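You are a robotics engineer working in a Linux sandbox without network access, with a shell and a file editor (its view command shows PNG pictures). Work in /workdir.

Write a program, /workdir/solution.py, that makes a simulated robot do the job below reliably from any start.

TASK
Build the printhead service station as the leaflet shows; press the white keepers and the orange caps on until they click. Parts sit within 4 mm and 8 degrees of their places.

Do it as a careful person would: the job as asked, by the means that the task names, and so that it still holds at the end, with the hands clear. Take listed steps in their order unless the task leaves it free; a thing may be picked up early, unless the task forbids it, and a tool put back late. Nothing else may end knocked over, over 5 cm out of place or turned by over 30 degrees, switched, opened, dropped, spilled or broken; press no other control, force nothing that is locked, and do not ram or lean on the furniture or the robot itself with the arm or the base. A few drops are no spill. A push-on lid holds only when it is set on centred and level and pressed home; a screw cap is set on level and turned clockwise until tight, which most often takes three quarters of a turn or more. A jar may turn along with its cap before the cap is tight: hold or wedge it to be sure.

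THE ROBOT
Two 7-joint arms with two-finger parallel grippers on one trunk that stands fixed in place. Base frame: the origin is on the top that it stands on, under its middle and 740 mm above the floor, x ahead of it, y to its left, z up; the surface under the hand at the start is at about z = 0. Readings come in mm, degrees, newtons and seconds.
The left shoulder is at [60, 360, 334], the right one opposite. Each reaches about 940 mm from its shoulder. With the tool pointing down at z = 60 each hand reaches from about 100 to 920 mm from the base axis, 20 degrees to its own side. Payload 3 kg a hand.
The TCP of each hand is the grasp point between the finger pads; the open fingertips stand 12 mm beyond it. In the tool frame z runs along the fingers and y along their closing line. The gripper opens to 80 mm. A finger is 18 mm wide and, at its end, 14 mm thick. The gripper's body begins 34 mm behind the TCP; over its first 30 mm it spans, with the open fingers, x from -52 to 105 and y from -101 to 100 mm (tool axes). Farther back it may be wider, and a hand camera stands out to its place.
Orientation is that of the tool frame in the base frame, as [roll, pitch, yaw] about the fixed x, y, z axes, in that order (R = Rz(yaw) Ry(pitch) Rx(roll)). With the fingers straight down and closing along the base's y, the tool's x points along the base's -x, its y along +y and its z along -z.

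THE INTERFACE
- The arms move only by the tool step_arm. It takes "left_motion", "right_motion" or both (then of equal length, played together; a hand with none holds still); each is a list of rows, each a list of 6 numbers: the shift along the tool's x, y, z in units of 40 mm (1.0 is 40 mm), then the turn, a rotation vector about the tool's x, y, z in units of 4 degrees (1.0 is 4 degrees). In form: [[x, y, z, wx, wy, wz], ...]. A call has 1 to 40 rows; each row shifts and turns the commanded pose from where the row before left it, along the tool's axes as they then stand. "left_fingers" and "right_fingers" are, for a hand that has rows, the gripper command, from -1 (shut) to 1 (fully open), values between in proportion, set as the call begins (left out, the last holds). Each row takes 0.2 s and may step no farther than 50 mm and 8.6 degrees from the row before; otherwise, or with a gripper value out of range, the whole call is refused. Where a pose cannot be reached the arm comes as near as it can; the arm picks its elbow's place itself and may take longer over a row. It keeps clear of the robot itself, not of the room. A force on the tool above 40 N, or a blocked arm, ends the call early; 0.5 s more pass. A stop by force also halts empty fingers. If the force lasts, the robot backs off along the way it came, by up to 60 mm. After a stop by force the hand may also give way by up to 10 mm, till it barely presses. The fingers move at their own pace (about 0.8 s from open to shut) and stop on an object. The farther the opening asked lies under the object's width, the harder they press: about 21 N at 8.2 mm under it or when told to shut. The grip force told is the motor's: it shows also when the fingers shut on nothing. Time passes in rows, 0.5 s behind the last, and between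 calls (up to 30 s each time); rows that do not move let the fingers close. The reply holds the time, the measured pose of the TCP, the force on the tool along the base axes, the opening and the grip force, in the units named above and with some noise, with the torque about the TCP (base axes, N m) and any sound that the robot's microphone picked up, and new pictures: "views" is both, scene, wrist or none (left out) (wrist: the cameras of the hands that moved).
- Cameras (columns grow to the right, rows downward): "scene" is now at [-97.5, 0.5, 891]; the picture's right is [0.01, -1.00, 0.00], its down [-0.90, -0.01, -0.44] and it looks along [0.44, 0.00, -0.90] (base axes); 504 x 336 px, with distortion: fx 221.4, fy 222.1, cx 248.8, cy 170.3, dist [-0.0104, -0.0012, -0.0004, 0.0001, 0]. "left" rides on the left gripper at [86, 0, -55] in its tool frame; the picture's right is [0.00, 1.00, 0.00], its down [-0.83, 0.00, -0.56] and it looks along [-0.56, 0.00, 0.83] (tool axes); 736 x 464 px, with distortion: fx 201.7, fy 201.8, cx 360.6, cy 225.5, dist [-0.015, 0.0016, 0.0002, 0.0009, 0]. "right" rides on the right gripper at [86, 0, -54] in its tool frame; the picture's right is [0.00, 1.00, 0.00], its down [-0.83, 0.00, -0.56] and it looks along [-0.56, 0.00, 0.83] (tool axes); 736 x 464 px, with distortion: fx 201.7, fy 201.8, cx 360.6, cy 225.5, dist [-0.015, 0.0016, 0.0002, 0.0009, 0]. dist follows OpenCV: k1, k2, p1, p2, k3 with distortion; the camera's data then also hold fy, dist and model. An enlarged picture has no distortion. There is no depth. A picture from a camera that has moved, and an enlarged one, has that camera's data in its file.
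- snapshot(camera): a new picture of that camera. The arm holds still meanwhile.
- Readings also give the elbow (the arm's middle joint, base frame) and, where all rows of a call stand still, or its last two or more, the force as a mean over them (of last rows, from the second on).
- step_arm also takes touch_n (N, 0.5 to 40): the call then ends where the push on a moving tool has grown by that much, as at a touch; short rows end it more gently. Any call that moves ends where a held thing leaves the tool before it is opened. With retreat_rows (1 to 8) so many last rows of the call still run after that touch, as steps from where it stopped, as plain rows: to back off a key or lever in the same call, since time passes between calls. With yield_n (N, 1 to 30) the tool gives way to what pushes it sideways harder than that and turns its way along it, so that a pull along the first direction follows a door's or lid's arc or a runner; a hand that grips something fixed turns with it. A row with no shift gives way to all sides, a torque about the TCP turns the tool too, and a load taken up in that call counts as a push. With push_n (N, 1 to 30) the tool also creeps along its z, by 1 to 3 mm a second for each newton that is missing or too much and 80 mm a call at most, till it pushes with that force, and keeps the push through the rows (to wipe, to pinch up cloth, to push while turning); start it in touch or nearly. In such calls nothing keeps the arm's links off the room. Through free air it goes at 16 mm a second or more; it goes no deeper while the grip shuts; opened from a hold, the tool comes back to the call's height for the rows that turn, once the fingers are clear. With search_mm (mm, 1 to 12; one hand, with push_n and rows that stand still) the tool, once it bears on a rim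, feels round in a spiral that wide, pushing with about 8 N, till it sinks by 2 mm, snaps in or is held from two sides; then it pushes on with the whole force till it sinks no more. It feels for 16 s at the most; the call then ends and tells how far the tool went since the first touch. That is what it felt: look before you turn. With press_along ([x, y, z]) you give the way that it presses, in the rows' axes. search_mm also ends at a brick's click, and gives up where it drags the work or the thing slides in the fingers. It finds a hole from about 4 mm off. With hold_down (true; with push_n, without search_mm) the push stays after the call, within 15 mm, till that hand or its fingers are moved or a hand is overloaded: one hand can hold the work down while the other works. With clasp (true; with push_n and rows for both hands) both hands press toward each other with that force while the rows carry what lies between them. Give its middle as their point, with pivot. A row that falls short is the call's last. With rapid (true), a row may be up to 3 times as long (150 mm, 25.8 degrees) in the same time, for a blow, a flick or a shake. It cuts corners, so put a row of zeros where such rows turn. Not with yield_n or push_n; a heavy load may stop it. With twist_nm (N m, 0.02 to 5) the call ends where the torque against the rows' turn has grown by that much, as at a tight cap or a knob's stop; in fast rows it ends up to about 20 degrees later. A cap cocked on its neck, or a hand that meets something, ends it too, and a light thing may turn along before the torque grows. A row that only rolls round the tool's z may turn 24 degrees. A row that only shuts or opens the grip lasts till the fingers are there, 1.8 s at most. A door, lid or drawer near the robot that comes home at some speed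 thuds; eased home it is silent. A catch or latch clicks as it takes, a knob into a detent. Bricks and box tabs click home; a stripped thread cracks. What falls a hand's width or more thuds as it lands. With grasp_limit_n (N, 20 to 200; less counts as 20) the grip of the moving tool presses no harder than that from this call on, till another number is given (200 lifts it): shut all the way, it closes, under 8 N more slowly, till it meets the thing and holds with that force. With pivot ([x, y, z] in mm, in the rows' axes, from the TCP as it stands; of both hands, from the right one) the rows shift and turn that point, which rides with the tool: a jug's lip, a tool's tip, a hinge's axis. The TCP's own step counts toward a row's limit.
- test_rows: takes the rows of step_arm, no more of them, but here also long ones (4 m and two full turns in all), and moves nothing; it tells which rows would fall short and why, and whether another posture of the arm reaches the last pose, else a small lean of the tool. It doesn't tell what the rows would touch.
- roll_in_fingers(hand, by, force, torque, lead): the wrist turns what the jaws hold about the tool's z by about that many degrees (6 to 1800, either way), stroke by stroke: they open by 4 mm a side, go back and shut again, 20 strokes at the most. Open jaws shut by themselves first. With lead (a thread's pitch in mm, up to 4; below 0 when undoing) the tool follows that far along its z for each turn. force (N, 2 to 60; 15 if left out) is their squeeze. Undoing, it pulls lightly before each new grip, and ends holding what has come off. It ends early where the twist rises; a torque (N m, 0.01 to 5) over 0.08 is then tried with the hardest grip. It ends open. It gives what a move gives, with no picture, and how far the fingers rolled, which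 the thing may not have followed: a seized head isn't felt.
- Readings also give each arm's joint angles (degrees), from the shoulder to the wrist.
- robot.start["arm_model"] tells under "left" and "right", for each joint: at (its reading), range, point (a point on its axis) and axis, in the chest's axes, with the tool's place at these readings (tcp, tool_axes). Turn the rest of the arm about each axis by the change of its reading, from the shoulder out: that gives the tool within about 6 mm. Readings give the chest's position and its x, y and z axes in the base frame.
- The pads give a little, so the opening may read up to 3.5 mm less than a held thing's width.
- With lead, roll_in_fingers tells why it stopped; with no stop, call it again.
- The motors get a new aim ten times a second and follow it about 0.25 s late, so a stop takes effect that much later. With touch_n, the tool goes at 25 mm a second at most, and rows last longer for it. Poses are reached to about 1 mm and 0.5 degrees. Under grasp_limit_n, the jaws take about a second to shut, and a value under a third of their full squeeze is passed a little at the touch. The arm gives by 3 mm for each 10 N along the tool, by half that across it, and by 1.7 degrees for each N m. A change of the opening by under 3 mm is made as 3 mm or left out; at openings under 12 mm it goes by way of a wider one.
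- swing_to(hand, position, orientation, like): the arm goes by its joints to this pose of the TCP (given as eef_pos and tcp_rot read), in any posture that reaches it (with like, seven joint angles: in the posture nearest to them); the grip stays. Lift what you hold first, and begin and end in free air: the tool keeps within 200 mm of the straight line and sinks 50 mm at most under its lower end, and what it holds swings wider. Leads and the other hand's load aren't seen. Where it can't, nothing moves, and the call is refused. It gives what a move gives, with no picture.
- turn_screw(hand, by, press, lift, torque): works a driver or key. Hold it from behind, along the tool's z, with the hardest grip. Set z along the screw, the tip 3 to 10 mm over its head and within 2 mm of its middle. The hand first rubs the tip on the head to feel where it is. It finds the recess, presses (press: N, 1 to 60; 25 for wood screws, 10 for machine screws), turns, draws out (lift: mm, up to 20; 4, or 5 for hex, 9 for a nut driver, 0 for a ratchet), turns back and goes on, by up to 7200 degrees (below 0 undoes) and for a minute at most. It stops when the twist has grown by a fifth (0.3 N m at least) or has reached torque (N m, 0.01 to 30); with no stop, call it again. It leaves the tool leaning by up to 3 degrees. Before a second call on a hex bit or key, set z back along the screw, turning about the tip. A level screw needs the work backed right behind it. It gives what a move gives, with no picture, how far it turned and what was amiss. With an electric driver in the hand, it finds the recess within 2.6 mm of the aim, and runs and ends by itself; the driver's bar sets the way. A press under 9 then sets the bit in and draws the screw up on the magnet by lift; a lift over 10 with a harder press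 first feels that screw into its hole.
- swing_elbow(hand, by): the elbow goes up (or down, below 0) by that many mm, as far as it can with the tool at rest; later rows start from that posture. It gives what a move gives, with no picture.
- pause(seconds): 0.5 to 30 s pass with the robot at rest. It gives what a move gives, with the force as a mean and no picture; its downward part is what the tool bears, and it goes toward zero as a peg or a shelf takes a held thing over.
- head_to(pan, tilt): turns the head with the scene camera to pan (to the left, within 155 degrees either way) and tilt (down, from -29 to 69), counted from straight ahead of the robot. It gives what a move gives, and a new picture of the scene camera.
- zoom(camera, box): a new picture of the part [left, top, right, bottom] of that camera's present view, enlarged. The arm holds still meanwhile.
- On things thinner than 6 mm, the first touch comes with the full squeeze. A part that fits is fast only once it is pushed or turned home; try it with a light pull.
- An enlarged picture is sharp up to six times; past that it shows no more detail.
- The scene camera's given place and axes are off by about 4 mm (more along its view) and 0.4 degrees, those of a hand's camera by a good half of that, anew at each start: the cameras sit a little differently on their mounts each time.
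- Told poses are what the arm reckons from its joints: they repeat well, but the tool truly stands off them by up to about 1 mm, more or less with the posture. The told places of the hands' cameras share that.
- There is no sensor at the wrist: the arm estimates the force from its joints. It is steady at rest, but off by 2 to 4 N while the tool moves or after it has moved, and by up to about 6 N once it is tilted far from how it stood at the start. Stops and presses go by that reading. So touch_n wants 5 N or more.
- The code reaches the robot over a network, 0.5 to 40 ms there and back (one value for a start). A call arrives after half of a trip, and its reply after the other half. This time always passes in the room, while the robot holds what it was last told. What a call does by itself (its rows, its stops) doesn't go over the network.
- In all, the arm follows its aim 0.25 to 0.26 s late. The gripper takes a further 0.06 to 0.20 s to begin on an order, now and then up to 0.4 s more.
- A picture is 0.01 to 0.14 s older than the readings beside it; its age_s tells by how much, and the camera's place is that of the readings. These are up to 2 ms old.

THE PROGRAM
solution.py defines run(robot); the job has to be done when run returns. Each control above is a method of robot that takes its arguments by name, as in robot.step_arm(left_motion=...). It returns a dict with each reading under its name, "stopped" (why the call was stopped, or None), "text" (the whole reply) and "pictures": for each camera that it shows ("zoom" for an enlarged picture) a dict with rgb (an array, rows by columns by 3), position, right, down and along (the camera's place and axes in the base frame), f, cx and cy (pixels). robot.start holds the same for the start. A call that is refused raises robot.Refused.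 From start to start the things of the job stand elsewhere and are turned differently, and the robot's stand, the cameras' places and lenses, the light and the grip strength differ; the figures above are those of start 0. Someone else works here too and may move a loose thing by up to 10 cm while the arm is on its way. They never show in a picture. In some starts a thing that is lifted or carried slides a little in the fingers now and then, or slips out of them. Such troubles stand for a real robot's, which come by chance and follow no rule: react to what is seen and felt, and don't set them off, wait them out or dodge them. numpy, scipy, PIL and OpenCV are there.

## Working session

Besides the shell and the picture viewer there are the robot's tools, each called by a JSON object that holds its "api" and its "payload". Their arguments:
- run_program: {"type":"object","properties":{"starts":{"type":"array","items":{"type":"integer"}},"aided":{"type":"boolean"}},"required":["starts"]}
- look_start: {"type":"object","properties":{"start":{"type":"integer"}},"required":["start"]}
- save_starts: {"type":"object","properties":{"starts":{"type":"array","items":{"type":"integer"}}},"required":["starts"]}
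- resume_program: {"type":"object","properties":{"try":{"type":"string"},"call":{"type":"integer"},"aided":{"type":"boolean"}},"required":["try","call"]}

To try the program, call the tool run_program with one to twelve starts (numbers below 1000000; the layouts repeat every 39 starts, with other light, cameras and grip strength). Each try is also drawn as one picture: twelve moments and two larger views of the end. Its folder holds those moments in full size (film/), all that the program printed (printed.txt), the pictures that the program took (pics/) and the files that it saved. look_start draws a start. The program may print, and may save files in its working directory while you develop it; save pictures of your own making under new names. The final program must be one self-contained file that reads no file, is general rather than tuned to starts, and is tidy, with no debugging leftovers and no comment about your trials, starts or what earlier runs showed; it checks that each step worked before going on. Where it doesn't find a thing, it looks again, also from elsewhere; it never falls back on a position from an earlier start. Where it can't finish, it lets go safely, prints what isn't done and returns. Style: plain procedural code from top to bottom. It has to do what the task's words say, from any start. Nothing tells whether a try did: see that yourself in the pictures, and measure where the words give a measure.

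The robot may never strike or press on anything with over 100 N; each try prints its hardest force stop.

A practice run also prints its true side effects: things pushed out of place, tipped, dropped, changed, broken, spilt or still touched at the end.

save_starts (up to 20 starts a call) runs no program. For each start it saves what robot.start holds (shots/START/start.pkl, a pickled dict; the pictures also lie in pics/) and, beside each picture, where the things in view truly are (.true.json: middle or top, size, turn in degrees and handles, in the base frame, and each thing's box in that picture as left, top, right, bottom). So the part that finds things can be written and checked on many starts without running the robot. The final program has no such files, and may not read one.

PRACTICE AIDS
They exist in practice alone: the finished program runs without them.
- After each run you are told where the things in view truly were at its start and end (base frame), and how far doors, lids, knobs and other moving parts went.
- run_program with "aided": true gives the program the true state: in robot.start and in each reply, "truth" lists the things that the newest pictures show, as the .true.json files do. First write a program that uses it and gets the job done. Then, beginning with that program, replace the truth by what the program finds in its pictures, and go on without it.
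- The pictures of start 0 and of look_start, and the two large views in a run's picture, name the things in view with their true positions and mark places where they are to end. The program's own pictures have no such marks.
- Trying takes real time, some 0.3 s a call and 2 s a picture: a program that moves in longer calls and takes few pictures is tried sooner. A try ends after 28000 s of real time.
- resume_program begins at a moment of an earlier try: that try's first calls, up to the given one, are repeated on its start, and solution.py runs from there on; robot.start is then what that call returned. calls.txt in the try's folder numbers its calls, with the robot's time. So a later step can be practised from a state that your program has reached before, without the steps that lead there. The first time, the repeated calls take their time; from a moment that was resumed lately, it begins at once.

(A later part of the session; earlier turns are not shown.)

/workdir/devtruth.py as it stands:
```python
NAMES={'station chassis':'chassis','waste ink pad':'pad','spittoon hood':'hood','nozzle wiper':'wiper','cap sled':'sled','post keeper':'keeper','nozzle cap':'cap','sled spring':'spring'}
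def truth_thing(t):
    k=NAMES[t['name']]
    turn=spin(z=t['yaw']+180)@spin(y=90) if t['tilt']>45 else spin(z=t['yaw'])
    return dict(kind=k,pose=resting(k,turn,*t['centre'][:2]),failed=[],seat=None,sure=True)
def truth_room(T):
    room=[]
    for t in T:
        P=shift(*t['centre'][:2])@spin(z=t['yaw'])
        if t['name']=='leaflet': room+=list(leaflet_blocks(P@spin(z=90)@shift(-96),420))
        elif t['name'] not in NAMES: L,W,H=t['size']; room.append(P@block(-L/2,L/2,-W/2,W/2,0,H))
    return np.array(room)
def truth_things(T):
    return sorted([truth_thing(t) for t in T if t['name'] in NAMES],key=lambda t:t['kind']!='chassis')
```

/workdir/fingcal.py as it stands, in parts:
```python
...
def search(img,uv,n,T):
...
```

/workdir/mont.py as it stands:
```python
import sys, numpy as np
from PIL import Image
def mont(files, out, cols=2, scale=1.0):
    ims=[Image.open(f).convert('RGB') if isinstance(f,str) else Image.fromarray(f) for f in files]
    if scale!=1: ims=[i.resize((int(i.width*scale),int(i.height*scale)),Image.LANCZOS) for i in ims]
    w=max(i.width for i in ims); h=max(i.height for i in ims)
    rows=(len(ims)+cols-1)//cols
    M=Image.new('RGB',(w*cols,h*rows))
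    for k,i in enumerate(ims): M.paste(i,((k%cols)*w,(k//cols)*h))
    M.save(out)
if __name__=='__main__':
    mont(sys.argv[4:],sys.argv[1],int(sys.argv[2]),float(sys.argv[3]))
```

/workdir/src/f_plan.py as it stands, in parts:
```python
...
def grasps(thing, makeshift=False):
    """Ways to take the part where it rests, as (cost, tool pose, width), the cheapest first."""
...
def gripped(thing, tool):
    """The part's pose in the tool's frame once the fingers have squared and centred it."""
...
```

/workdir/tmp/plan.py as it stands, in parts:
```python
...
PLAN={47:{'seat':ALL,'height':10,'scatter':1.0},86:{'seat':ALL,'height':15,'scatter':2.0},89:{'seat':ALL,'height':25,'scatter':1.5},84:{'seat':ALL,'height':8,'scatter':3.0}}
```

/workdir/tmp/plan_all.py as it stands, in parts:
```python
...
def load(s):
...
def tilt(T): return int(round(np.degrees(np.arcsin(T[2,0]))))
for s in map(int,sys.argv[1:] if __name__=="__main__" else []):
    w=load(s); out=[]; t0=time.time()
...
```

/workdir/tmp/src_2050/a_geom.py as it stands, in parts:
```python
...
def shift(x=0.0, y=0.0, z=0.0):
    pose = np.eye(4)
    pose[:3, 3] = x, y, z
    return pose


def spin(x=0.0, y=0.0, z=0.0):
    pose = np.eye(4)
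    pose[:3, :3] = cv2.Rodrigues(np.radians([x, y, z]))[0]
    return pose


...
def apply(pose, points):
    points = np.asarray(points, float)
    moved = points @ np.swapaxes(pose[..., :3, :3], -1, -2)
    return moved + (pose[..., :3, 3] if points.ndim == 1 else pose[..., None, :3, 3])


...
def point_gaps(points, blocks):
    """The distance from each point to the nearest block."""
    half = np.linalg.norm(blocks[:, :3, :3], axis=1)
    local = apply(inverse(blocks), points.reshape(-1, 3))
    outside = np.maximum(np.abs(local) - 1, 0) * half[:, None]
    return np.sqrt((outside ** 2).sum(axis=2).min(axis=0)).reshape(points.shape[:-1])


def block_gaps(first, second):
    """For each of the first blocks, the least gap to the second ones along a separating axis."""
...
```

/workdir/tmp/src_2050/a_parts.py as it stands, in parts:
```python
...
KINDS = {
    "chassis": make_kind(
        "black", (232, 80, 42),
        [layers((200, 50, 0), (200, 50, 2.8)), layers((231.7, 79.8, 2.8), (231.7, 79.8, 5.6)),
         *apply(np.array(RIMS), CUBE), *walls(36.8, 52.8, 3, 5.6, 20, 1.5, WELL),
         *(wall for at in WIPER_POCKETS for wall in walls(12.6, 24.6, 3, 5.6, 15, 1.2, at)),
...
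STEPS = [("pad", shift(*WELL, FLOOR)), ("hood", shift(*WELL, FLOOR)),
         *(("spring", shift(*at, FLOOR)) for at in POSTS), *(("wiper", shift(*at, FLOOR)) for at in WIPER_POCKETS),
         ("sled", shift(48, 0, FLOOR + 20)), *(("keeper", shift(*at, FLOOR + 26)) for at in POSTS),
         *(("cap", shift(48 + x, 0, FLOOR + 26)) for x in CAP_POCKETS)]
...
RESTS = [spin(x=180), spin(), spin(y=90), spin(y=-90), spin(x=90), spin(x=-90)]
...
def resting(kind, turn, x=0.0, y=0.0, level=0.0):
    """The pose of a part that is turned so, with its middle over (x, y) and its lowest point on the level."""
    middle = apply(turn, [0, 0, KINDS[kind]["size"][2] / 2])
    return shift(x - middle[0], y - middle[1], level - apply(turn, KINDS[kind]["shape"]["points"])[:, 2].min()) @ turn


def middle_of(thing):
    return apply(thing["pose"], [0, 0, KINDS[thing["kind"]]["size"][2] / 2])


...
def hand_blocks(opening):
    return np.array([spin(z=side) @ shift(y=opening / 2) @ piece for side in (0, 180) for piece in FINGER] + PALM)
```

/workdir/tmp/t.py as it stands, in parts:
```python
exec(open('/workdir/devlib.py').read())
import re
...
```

View /workdir/tmp/a.png

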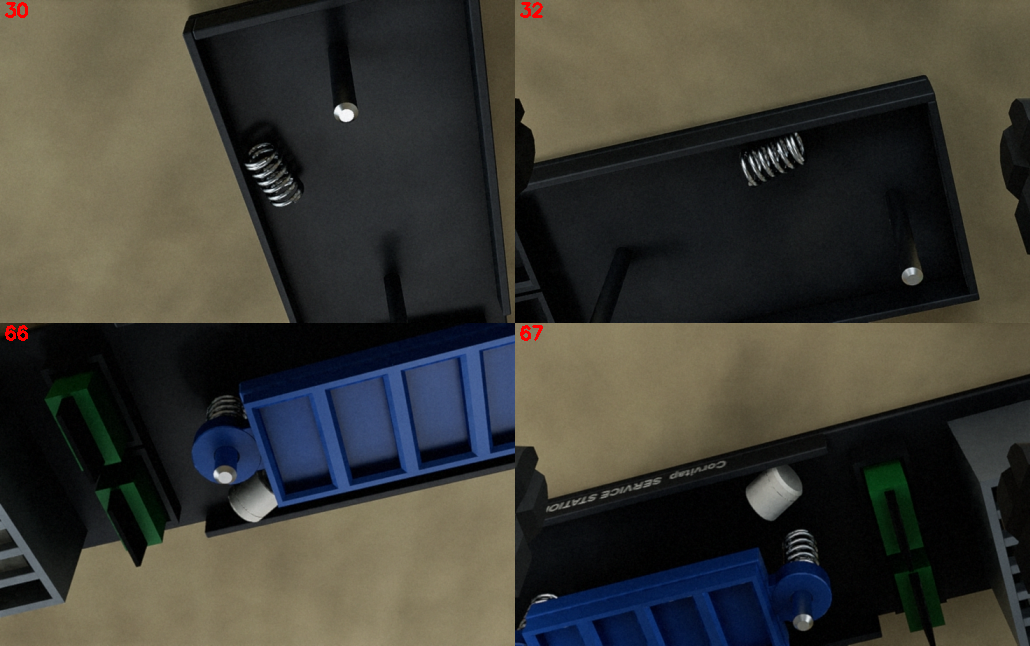

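```bash
cd /workdir; cat > tmp/wedge.py <<'E'
exec(open('/workdir/devlib.py').read())
rng=np.random.default_rng(1)
def stage(kind):
    n=[k for k,_ in STEPS].index(kind)+ (1 if kind in('keeper','wiper','spring') else 2)
    return np.concatenate([KINDS['chassis']['blocks'],*(s@KINDS[k]['blocks'] for k,s in STEPS[:n])])
def samples(kind,n):
    B=stage(kind); out=[]
    while len(out)<n:
        rest=RESTS[rng.choice([1,2,2,3] if KINDS[kind]['round'] else [0,1,2,3,2,3,4])]
        x,y=rng.uniform(-26,113),rng.uniform(-37,37); h=rng.uniform(0,180) if rng.random()<0.6 else rng.choice([0,90])+rng.normal(0,5)
        p=resting(kind,spin(z=h)@rest,x,y,6.05); th=dict(kind=kind,pose=p,failed=[],seat=None)
        pts=apply(p,KINDS[kind]['shape']['points'])
        if rng.random()<0.4: p=shift(y=np.sign(y)*(37-np.abs(pts[:,1]).max()))@p; th['pose']=p; pts=apply(p,KINDS[kind]['shape']['points'])
        dense=np.concatenate([pts*a+pts.mean(0)*(1-a) for a in (1,0.7,0.4,0)])
        if point_gaps(dense,B[1:]).min()<=0 or np.abs(pts[:,1]).max()>37.2 or pts[:,0].max()>113.2: continue
        m=middle_of(th)
        if kind in('keeper','cap') and point_gaps(m*[1,1,0]+[0,0,28],B)<0.1: continue   # under the sled
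        out.append(th)
    return B,out
def ok(B,th,opts,play,closed=True):
    for c,tool,width in opts:
        pieces=tool@hand_blocks(width+play)
        if block_gaps(pieces,B).min()<0.3: continue
        if block_gaps(shift(z=65)@pieces,B).min()<0.3 or block_gaps(shift(z=15)@pieces,B).min()<0.3: continue
        if closed:
            g=gripped(th,tool); wd=np.ptp(apply(g,KINDS[th['kind']]['shape']['points'])[:,1])
            if block_gaps((tool@hand_blocks(wd))[:6],B).min()<0: continue
        return c
    return None
if __name__=='__main__':
  for kind in sys.argv[1:]:
    B,S=samples(kind,30); r=[]
    t0=time.time()
    for th in S:
        a=grasps(th); m=grasps(th,True)
        r.append([ok(B,th,a,10) is not None, ok(B,th,m,10) is not None, ok(B,th,m,5) is not None])
    print(kind,np.mean(r,axis=0),round(time.time()-t0),flush=True)
E
(python3 tmp/wedge.py spring keeper > tmp/o1.txt &  python3 tmp/wedge.py wiper cap > tmp/o2.txt; wait); cat tmp/o1.txt tmp/o2.txt
```

```text
spring [0.57 0.73 0.83] 85
keeper [0.07 0.13 0.2 ] 214
wiper [0.67 0.87 0.87] 62
cap [0.07 0.3  0.33] 151
```

```bash
cd /workdir; cat > tmp/t.py <<'E'
import glob,re,pickle,numpy as np
seen=set(); nruns=set()
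for run in sorted(glob.glob('runs/0[23]*_start*')):
    try: L=open(run+'/log.txt').read().split('\n')
    except: continue
    s=run.split('start')[1]; nruns.add(s)
    kind=None; exp=False
    for i,l in enumerate(L):
        if l.startswith('    PLAN'): kind=l.split()[1]; exp=False; tl=l.split(',')[1] if ',' in l else ''
        if 'EXP' in l: exp=True
        if l.strip()=='FELL' and not exp:
            prev=[x for x in L[max(i-12,0):i] if 'left the tool' in x]
            pos=re.search(r'\[(.*?)\]',re.sub(r'\{.*?\}','',prev[-1]))[1] if prev else '?'
            nv=next((int(x.split()[1]) for x in L[i:] if x.startswith('    view')),None)
            try: v=pickle.load(open(f'{run}/v{nv:03d}.pkl','rb'))
            except: continue
            T=[t for t in v['truth'] or [] if kind in t['name'].split()[-1]]
            st=v['things'][0]['pose']; loc=[(np.linalg.inv(st)@np.r_[t['centre'],1])[:3].round() for t in T]
            on=[l for l in loc if abs(l[0])<116 and abs(l[1])<40]
            p=np.array(pos.split(','),float) if prev else None
            print(run[5:],kind,tl,'tool local',None if p is None else (np.linalg.inv(st)@np.r_[p,1])[:3].round(),'on chassis:',*on)
print(len(nruns))
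E
python3 tmp/t.py | cut -c1-190
```

```text
020_start17 hood  -1) tool local [-80.   1. 106.] on chassis:
020_start17 cap  0) tool local [-169.  139.  110.] on chassis:
020_start4 cap  0) tool local [-172.  -21.  121.] on chassis: [20. -0. 41.] [39. -0. 41.] [58.  1. 41.]
026_start0 hood  -1) tool local [180. 113.  92.] on chassis:
026_start23 wiper  -1) tool local [-40. 265. 104.] on chassis: [-36. -15.  22.]
034_start1 spring  -1 tool local [ 162. -201.   88.] on chassis:
035_start16 hood  -1 tool local [-446.   26.  111.] on chassis:
035_start16 cap  0 tool local [239.  92. 163.] on chassis:
035_start18 wiper  -1 tool local [   3. -292.  173.] on chassis:
035_start20 spring  -1 tool local None on chassis: [-1. -2. 16.]
035_start20 spring  -1 tool local [ 67. 148.  89.] on chassis: [ 1. -2. 16.]
035_start23 keeper  -1 tool local [-12. 190.  85.] on chassis: [ 1.  1. 39.]
035_start23 keeper  1 tool local [ 17. 175.  32.] on chassis: [ 1.  1. 39.]
035_start59 spring  -1 tool local [118.  53. 112.] on chassis: [-1. -0. 16.]
035_start63 spring  -1 tool local [  32. -166.   86.] on chassis: [-2. -0. 16.]
035_start63 cap  0 tool local [296.  88.  81.] on chassis: [20.  0. 41.] [39.  0. 41.]
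036_start16 sled  -1 tool local [ 177. -105.   79.] on chassis:
036_start16 cap  -1 tool local [213. -66.  67.] on chassis: [19. -0. 41.]
036_start20 cap  1 tool local [277.  -1. 138.] on chassis: [19. -1. 41.]
036_start20 cap  0 tool local [ 77. 149.  93.] on chassis: [55.  0. 41.] [37. -0. 41.] [18. -0. 41.]
036_start46 hood  -1 tool local [-200.   11.   93.] on chassis:
036_start46 keeper  -1 tool local [-137.   76.   69.] on chassis:
036_start46 cap  1 tool local [-247.  118.  219.] on chassis: [38.  1. 41.] [19.  1. 41.]
38
```

```bash
cd /workdir && ls && wc -l src/*.py && cat clean.sh build.sh && cat src/f_plan.py
```

```text
__pycache__
ba.py
ba2.py
build.sh
clean.sh
dev_shapes.py
devaid.py
devcollect.py
devlib.py
devtail.py
devtruth.py
fingcal.py
mont.py
ortho.py
pics
runs
shots
solution.py
src
start0
tmp
xl.py
   176 src/a_geom.py
   102 src/a_parts.py
   223 src/b_arm.py
   134 src/c_edges.py
   153 src/d_move.py
   410 src/e_find.py
   227 src/f_plan.py
   470 src/g_job.py
  1895 total
#!/bin/bash
# the final program: src without the note(...) lines
cd /workdir; cat src/*.py | grep -v '^ *note(' > solution.py; python3 -m py_compile solution.py; grep -c "note" solution.py
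#!/bin/bash
# build.sh [extra dev files...] -> solution.py
cd /workdir; cat src/*.py "$@" > solution.py; python3 -m py_compile solution.py


# ---------------------------------------------------------------- choosing grasps and places

HOVER = 65
TILTS = (0, 8, -8, 16, -16, 24, -24, 34, -32, 42)
# Grasps for parts close to an obstacle: (tilt, mm towards the camera, mm up).
CRAMPED = [(-32, 6, 0), (42, -6, 0), (52, 0, 3), (52, -6, 3)]
# Makeshift grasps, just to lift a part out of a tight place: with the pads' corners, or turned so far from its faces.
CORNERS, SKEWS = [(55, -6, 3), (55, -10, 3), (55, -14, 3)], (0, 15, -15, 30, -30)
PAD = np.array([(x, 0, z) for x in range(-8, 9, 2) for z in range(-5, 12, 2)])
APPROACH_PLAY, RELEASE_PLAY = 10.0, 4.0
# Where the empty chassis can be gripped, by its well or a rim: (x, y, the hand's heading, width).
HANDLES = [(-86, 0, 0, 58.8), (-86, 0, 90, 42.8), *((x, y, 0, 2.7) for x in (30, 70) for y in (-38.5, 38.5))]


def grasps(thing, makeshift=False):
    """Ways to take the part where it rests, as (cost, tool pose, width), the cheapest first."""
    kind, pose = KINDS[thing["kind"]], thing["pose"]
    heights = apply(pose, kind["shape"]["points"])[:, 2]
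    hold = apply(pose, [0, 0, kind["hold"] if is_upright(thing) else 0.62 * kind["size"][2]])
    if not is_upright(thing):
        hold[2] = max(middle_of(thing)[2], heights.max() - 8)
    if kind["round"] and abs(pose[2, 2]) > 0.99:
        closings = [(heading, 0) for heading in np.arange(0, 360, 22.5)]
    else:
        closings = [(heading_of(pose[:, k]) + side, k) for k in range(3) for side in (-90, 90) if abs(pose[2, k]) < 0.5 and kind["size"][k] < 70]
    leans = [*itertools.product(TILTS, (0, -5, 5), (0, 3))] if is_perched(thing) else [(tilt, 0, 0) for tilt in TILTS] + CRAMPED
    options = []
    for (heading, k), (tilt, aside, up), skew in itertools.product(closings, leans + CORNERS * makeshift, SKEWS if makeshift else [0]):
        across_it = np.ptp(corners_of(thing) @ spin(z=heading)[:3, 0])
        width = kind["size"][k] * np.cos(np.radians(skew)) + min(across_it, 40) * np.sin(np.radians(abs(skew)))
        centre = hold + (middle_of(thing) - hold) @ pose[:3, k] * pose[:3, k]
        tool = shift(*centre) @ pointing_down(heading + skew, tilt) @ shift(aside, 0, -6)
        tool[2, 3] += max(max(heights.min() + 1.7, hold[2] - 6) + up - lowest(tool @ FINGER[0]), 0.8 - lowest(tool @ PALM))
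        covered = (point_gaps(apply(tool, PAD), blocks_of(thing)) < 0.1).sum()
        if width < 70 and covered >= 5 and block_gaps(tool @ PALM, blocks_of(thing)).min() > 1:
            cost = 1.2 * abs(tilt) + 20 * (k == 2) + 6 * abs(aside) + 10 * up + round(10 * abs(pose[2, k])) * 10 + abs(skew)
            options.append((cost, tool, width))
    return sorted(options, key=lambda option: option[0])


def gripped(thing, tool):
    """The part's pose in the tool's frame once the fingers have squared and centred it."""
    kind = KINDS[thing["kind"]]
    grip = inverse(tool) @ thing["pose"] @ shift(z=kind["size"][2] / 2)
    k = np.argmax(np.abs(grip[1, :3]))
    closing = grip[:3, :3] @ (grip[1, :3] * ([1, 1, 0] if kind["round"] and k < 2 else np.eye(3)[k]))
    return nudged(grip, np.r_[0, -grip[1, 3], 0, turn_onto(closing, [0, 1, 0])]) @ shift(z=-kind["size"][2] / 2)


def set_downs(kind, grip):
    """For a part held so: the quarter turns that it would still lack once set down, with the tool's tilt for that."""
    for axis, sign in itertools.product(range(3), (1, -1)):
        up = sign * grip[:3, axis]
        exact = np.degrees(np.arctan2(up[0], -up[2]))
        tilt = np.clip(exact, min(TILTS), max(TILTS))
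        if abs(up[1]) < 0.2 and abs(exact - tilt) < 19 and (axis == 2 or not KINDS[kind]["round"] or axis == np.argmin(np.abs(grip[1, :2]))):
            yield (1 - sign if axis == 2 else 1), tilt


def free_spots(world, hand, without=None):
    """A few places on the bench, far from other things, easy for the hand to reach and not far from the chassis."""
    spots = np.array([(x, y, 8) for x in range(200, 481, 20) for y in range(-440, 441, 20)], float)
    room = point_gaps(spots, obstacles(world, without))
    shoulder = np.linalg.norm(spots[:, :2] - world["arms"][hand]["point"][1, :2], axis=1)
    costs = (np.maximum(100 - room, 0) + 0.4 * np.maximum(np.abs(shoulder - 470) - 60, 0)
             + 0.1 * np.linalg.norm(spots - world["things"][0]["pose"][:3, 3], axis=1))
    chosen = []
    for k in np.argsort(costs):
        if room[k] > 45 and all(np.linalg.norm(spots[k] - spot) > 90 for spot in chosen):
            chosen.append(spots[k])
    return [spot[:2] for spot in chosen[:4]]


def settled(kind, pose):
    """Where a part comes to rest that is let go on the bench nearly level."""
    k = np.argmax(np.abs(pose[2, :3]))
    turn = spin(*turn_onto(pose[:3, k] * np.sign(pose[2, k]), [0, 0, 1])) @ shift(*-pose[:3, 3]) @ pose
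    return resting(kind, turn, *middle_of(dict(kind=kind, pose=pose))[:2])


def along_fingers(tool):
    """The way back along the fingers, for each mm of height."""
    return tool[:3, 2] / tool[2, 2]


def priced(world, hand, tool, way, opening, blocks, start):
    """The cost and the posture of hovering that way back from the tool pose."""
    key = hand, opening, (np.r_[tool.ravel(), way].round(2) + 0.0).tobytes()
    if key not in world["stances"]:
        world["stances"][key] = stances(world, hand, tool, opening, blocks, HOVER * way)
    return best_stance(world["stances"][key], start)


def plan_seating(world, thing, seat, hold, start):
    """The best way to bring a part that is held so into its seat."""
    blocks, best = obstacles(world, thing), None
    for turn in np.arange(0, 360, 22.5) if KINDS[thing["kind"]]["round"] else (0, 180):
        goal = seat @ spin(z=turn)
        tool = world["things"][0]["pose"] @ goal @ inverse(hold["grip"])
        cost, posture = priced(world, hold["hand"], tool, UP, hold["width"] + RELEASE_PLAY, blocks, start)
        if posture is not None and (best is None or cost < best["cost"]):
            best = dict(cost=cost, tool=tool, posture=posture, goal=goal)
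    return best


def plan_set_down(world, thing, seat, hold, start, turns_left):
    """A way to put a part that is held so on the bench, so many turns from upright, where the next move can take it."""
    blocks, kind, grip = obstacles(world, thing), thing["kind"], hold["grip"]
    turns = [pointing_down(heading, tilt) for left, tilt in set_downs(kind, grip) if left == turns_left for heading in range(0, 360, 30)]
    for spot in free_spots(world, hold["hand"], thing):
        options = []
        for turn in turns:
            tool = resting(kind, turn @ grip, *spot) @ inverse(grip)
            tool[2, 3] += np.clip(1.3 - lowest(tool @ hand_blocks(hold["width"])), 0, 3)
            cost, posture = priced(world, hold["hand"], tool, along_fingers(tool), hold["width"] + APPROACH_PLAY, blocks, start)
            if posture is not None and block_gaps(tool @ grip @ KINDS[kind]["blocks"], blocks).min() > 20:
                options.append(dict(cost=cost, tool=tool, way=along_fingers(tool), posture=posture))
        for option in sorted(options, key=lambda option: option["cost"])[:4]:
            later = dict(thing, pose=settled(kind, option["tool"] @ grip), failed=[])
            future = dict(world, things=[later if other is thing else other for other in world["things"]], held=None)
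            if seat is None or plan_move(future, later, seat, turns_left - 1):
                return option
    return None


def plan_release(world, thing, seat, hold, start, turns_left):
    """The release of a held part: in its seat for turns_left below zero, or else on the bench."""
    if turns_left < 0:
        release = plan_seating(world, thing, seat, hold, start)
    else:
        release = plan_set_down(world, thing, seat, hold, start, turns_left)
    return release and {**release, "turns left": turns_left}


def has_failed(thing, hand, tool):
    return any(hand == other and near(tool, failed, 15 if is_perched(thing) else 2.5, 6) for other, failed in thing["failed"])


def plan_move(world, thing, seat, turns_left, makeshift=False):
    """The best grasp and release that take the part to its seat, or to a rest with so many turns to go."""
    if turns_left < 0 and thing["pose"][2, 2] < 0.9:
        return None
    blocks, best = obstacles(world, thing), None
    for extra, group in itertools.groupby(grasps(thing, makeshift), key=lambda grasp: grasp[0]):
        picks = []
        if best and extra + 35 > best[0]:
            break
        for (_, tool, width), hand in itertools.product(group, HANDS):
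            hold = dict(hand=hand, width=width, grip=gripped(thing, tool), tool=tool, way=UP if is_perched(thing) else along_fingers(tool))
            if not has_failed(thing, hand, tool) and (turns_left < 0 or turns_left in dict(set_downs(thing["kind"], hold["grip"]))):
                cost, hold["posture"] = priced(world, hand, tool, hold["way"], width + APPROACH_PLAY, blocks, posture_of(world, hand))
                if hold["posture"] is not None:
                    picks.append((cost + extra + 8 * (not is_parked(world, other_hand(hand))), hold))
        for cost, hold in sorted(picks, key=lambda pick: pick[0])[:None if turns_left < 0 else 2]:
            if best and cost + (15 if turns_left < 0 else 35) > best[0]:
                break
            release = plan_release(world, thing, seat, hold, hold["posture"], turns_left)
            if release and (best is None or cost + release["cost"] < best[0]):
                best = cost + release["cost"], hold, release
    return best and best[1:]


def plan_transfer(world, thing, seat):
    """The move that brings the part nearest to its seat, or else one that just lifts it out to a free spot."""
    world["stances"] = {}
    plans = (plan_move(world, thing, seat, turns_left) for turns_left in range(-(seat is not None), 3))
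    return next(filter(None, plans), None) or plan_move(world, thing, None, round(1 - thing["pose"][2, 2]), makeshift=True)


def plan_slide(world, thing, seat):
    """A way to slide a part under the shut fingertips, from where it cannot be taken to where it can."""
    blocks, top = obstacles(world, thing), np.r_[middle_of(thing)[:2], corners_of(thing)[:, 2].max()]
    room, presses, world["stances"] = min(block_gaps(blocks_of(thing), blocks).min(), 8) - 1, [], {}
    for hand, heading, tilt in itertools.product(HANDS, range(0, 360, 15), TILTS[:5]):
        tool = shift(*top) @ pointing_down(heading, tilt) @ shift(9 * np.sign(tilt), 0, -12)
        cost, posture = priced(world, hand, tool, along_fingers(tool), 0, blocks, posture_of(world, hand))
        if posture is not None and not has_failed(thing, hand, tool):
            presses.append(dict(cost=cost + 3 * abs(tilt), hand=hand, posture=posture, tool=tool))
    ways = [far * spin(z=heading)[:3, 0] for heading in range(0, 360, 30) for far in (20, 40, 60)]
    ways = [way for way in ways if all(block_gaps(shift(*part * way) @ blocks_of(thing), blocks).min() > room for part in np.linspace(0.2, 1, 5))]
    for way in sorted(ways, key=lambda way: 0.3 * abs(top[0] + way[0] - 330) - point_gaps(top + way, blocks))[:12]:
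        later = dict(thing, pose=shift(*way) @ thing["pose"], failed=[])
        for press in sorted(presses, key=lambda press: press["cost"])[:6]:
            tools = [shift(*part * way) @ press["tool"] for part in np.linspace(0.2, 1, 5)]
            if all(block_gaps(tool @ hand_blocks(0)[6:], blocks).min() > 6 * k / 4 and len(stances(world, press["hand"], tool, 0, blocks)[1])
                   for k, tool in enumerate(tools)):
                if plan_transfer(dict(world, things=[later if other is thing else other for other in world["things"]]), later, seat):
                    return dict(press, way=way)
                break
    return None


def seats_in_reach(world, pose, limit):
    """Whether each part can be brought to its seat below this cost, with room to spare, were the chassis at the pose."""
    things = [dict(kind=kind, pose=pose @ seat) for kind, seat in [("chassis", shift()), *STEPS]]
    while len(things) > 1:
        thing, world["stances"] = things.pop(), {}
        blocks = np.concatenate([obstacles(dict(world, things=things)), *(drum(*foot, 106, 155, 16) for foot in FEET)])
        if not any(extra + priced(world, hand, tool, UP, width + RELEASE_PLAY, blocks, posture_of(world, hand))[0] < limit
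                   for extra, tool, width in grasps(thing) if extra + 20 < limit for hand in HANDS):
            return False
    return True


def plan_drag(world):
    """A way to slide the empty chassis a little, to where its seats are in reach."""
    chassis = world["things"][0]
    blocks, pose = obstacles(world, chassis), chassis["pose"]
    room = min(block_gaps(blocks_of(chassis), blocks).min(), 12) - 1
    steps = [np.r_[far * spin(z=heading)[:3, 0], 0, 0, turn] for far in (20, 40) for heading in range(0, 360, 30) for turn in (0, -10, 10, -20, 20)]
    for limit, step in itertools.product((60, 85), sorted(steps, key=lambda step: np.linalg.norm(step * [1, 1, 0, 0, 0, 2]))):
        poses, options = [nudged(pose, part * step) for part in np.linspace(0, 1, 5)], []
        if any(block_gaps(at @ KINDS["chassis"]["blocks"], blocks).min() < room for at in poses) or not seats_in_reach(world, poses[-1], limit):
            continue
        world["stances"] = {}
        for hand, (x, y, heading, width), side, tilt in itertools.product(HANDS, HANDLES, (0, 180), (0, 16, -16)):
            hold = shift(x, y) @ pointing_down(heading + side, tilt) @ shift(z=-12)
            hold[2, 3] += FLOOR + 2 - lowest(hold @ FINGER[0])
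            cost, posture = priced(world, hand, pose @ hold, UP, width + APPROACH_PLAY, blocks, posture_of(world, hand))
            if posture is not None:
                cost += abs(tilt) + 20 * (width < 10) + max(priced(world, hand, at @ hold, UP, width + APPROACH_PLAY, blocks, posture)[0] for at in poses)
                options.append(dict(cost=cost, hand=hand, posture=posture, width=width, grip=inverse(hold), end=poses[-1] @ hold))
        if any(np.isfinite(option["cost"]) for option in options):
            return min(options, key=lambda option: option["cost"])
    return None
```

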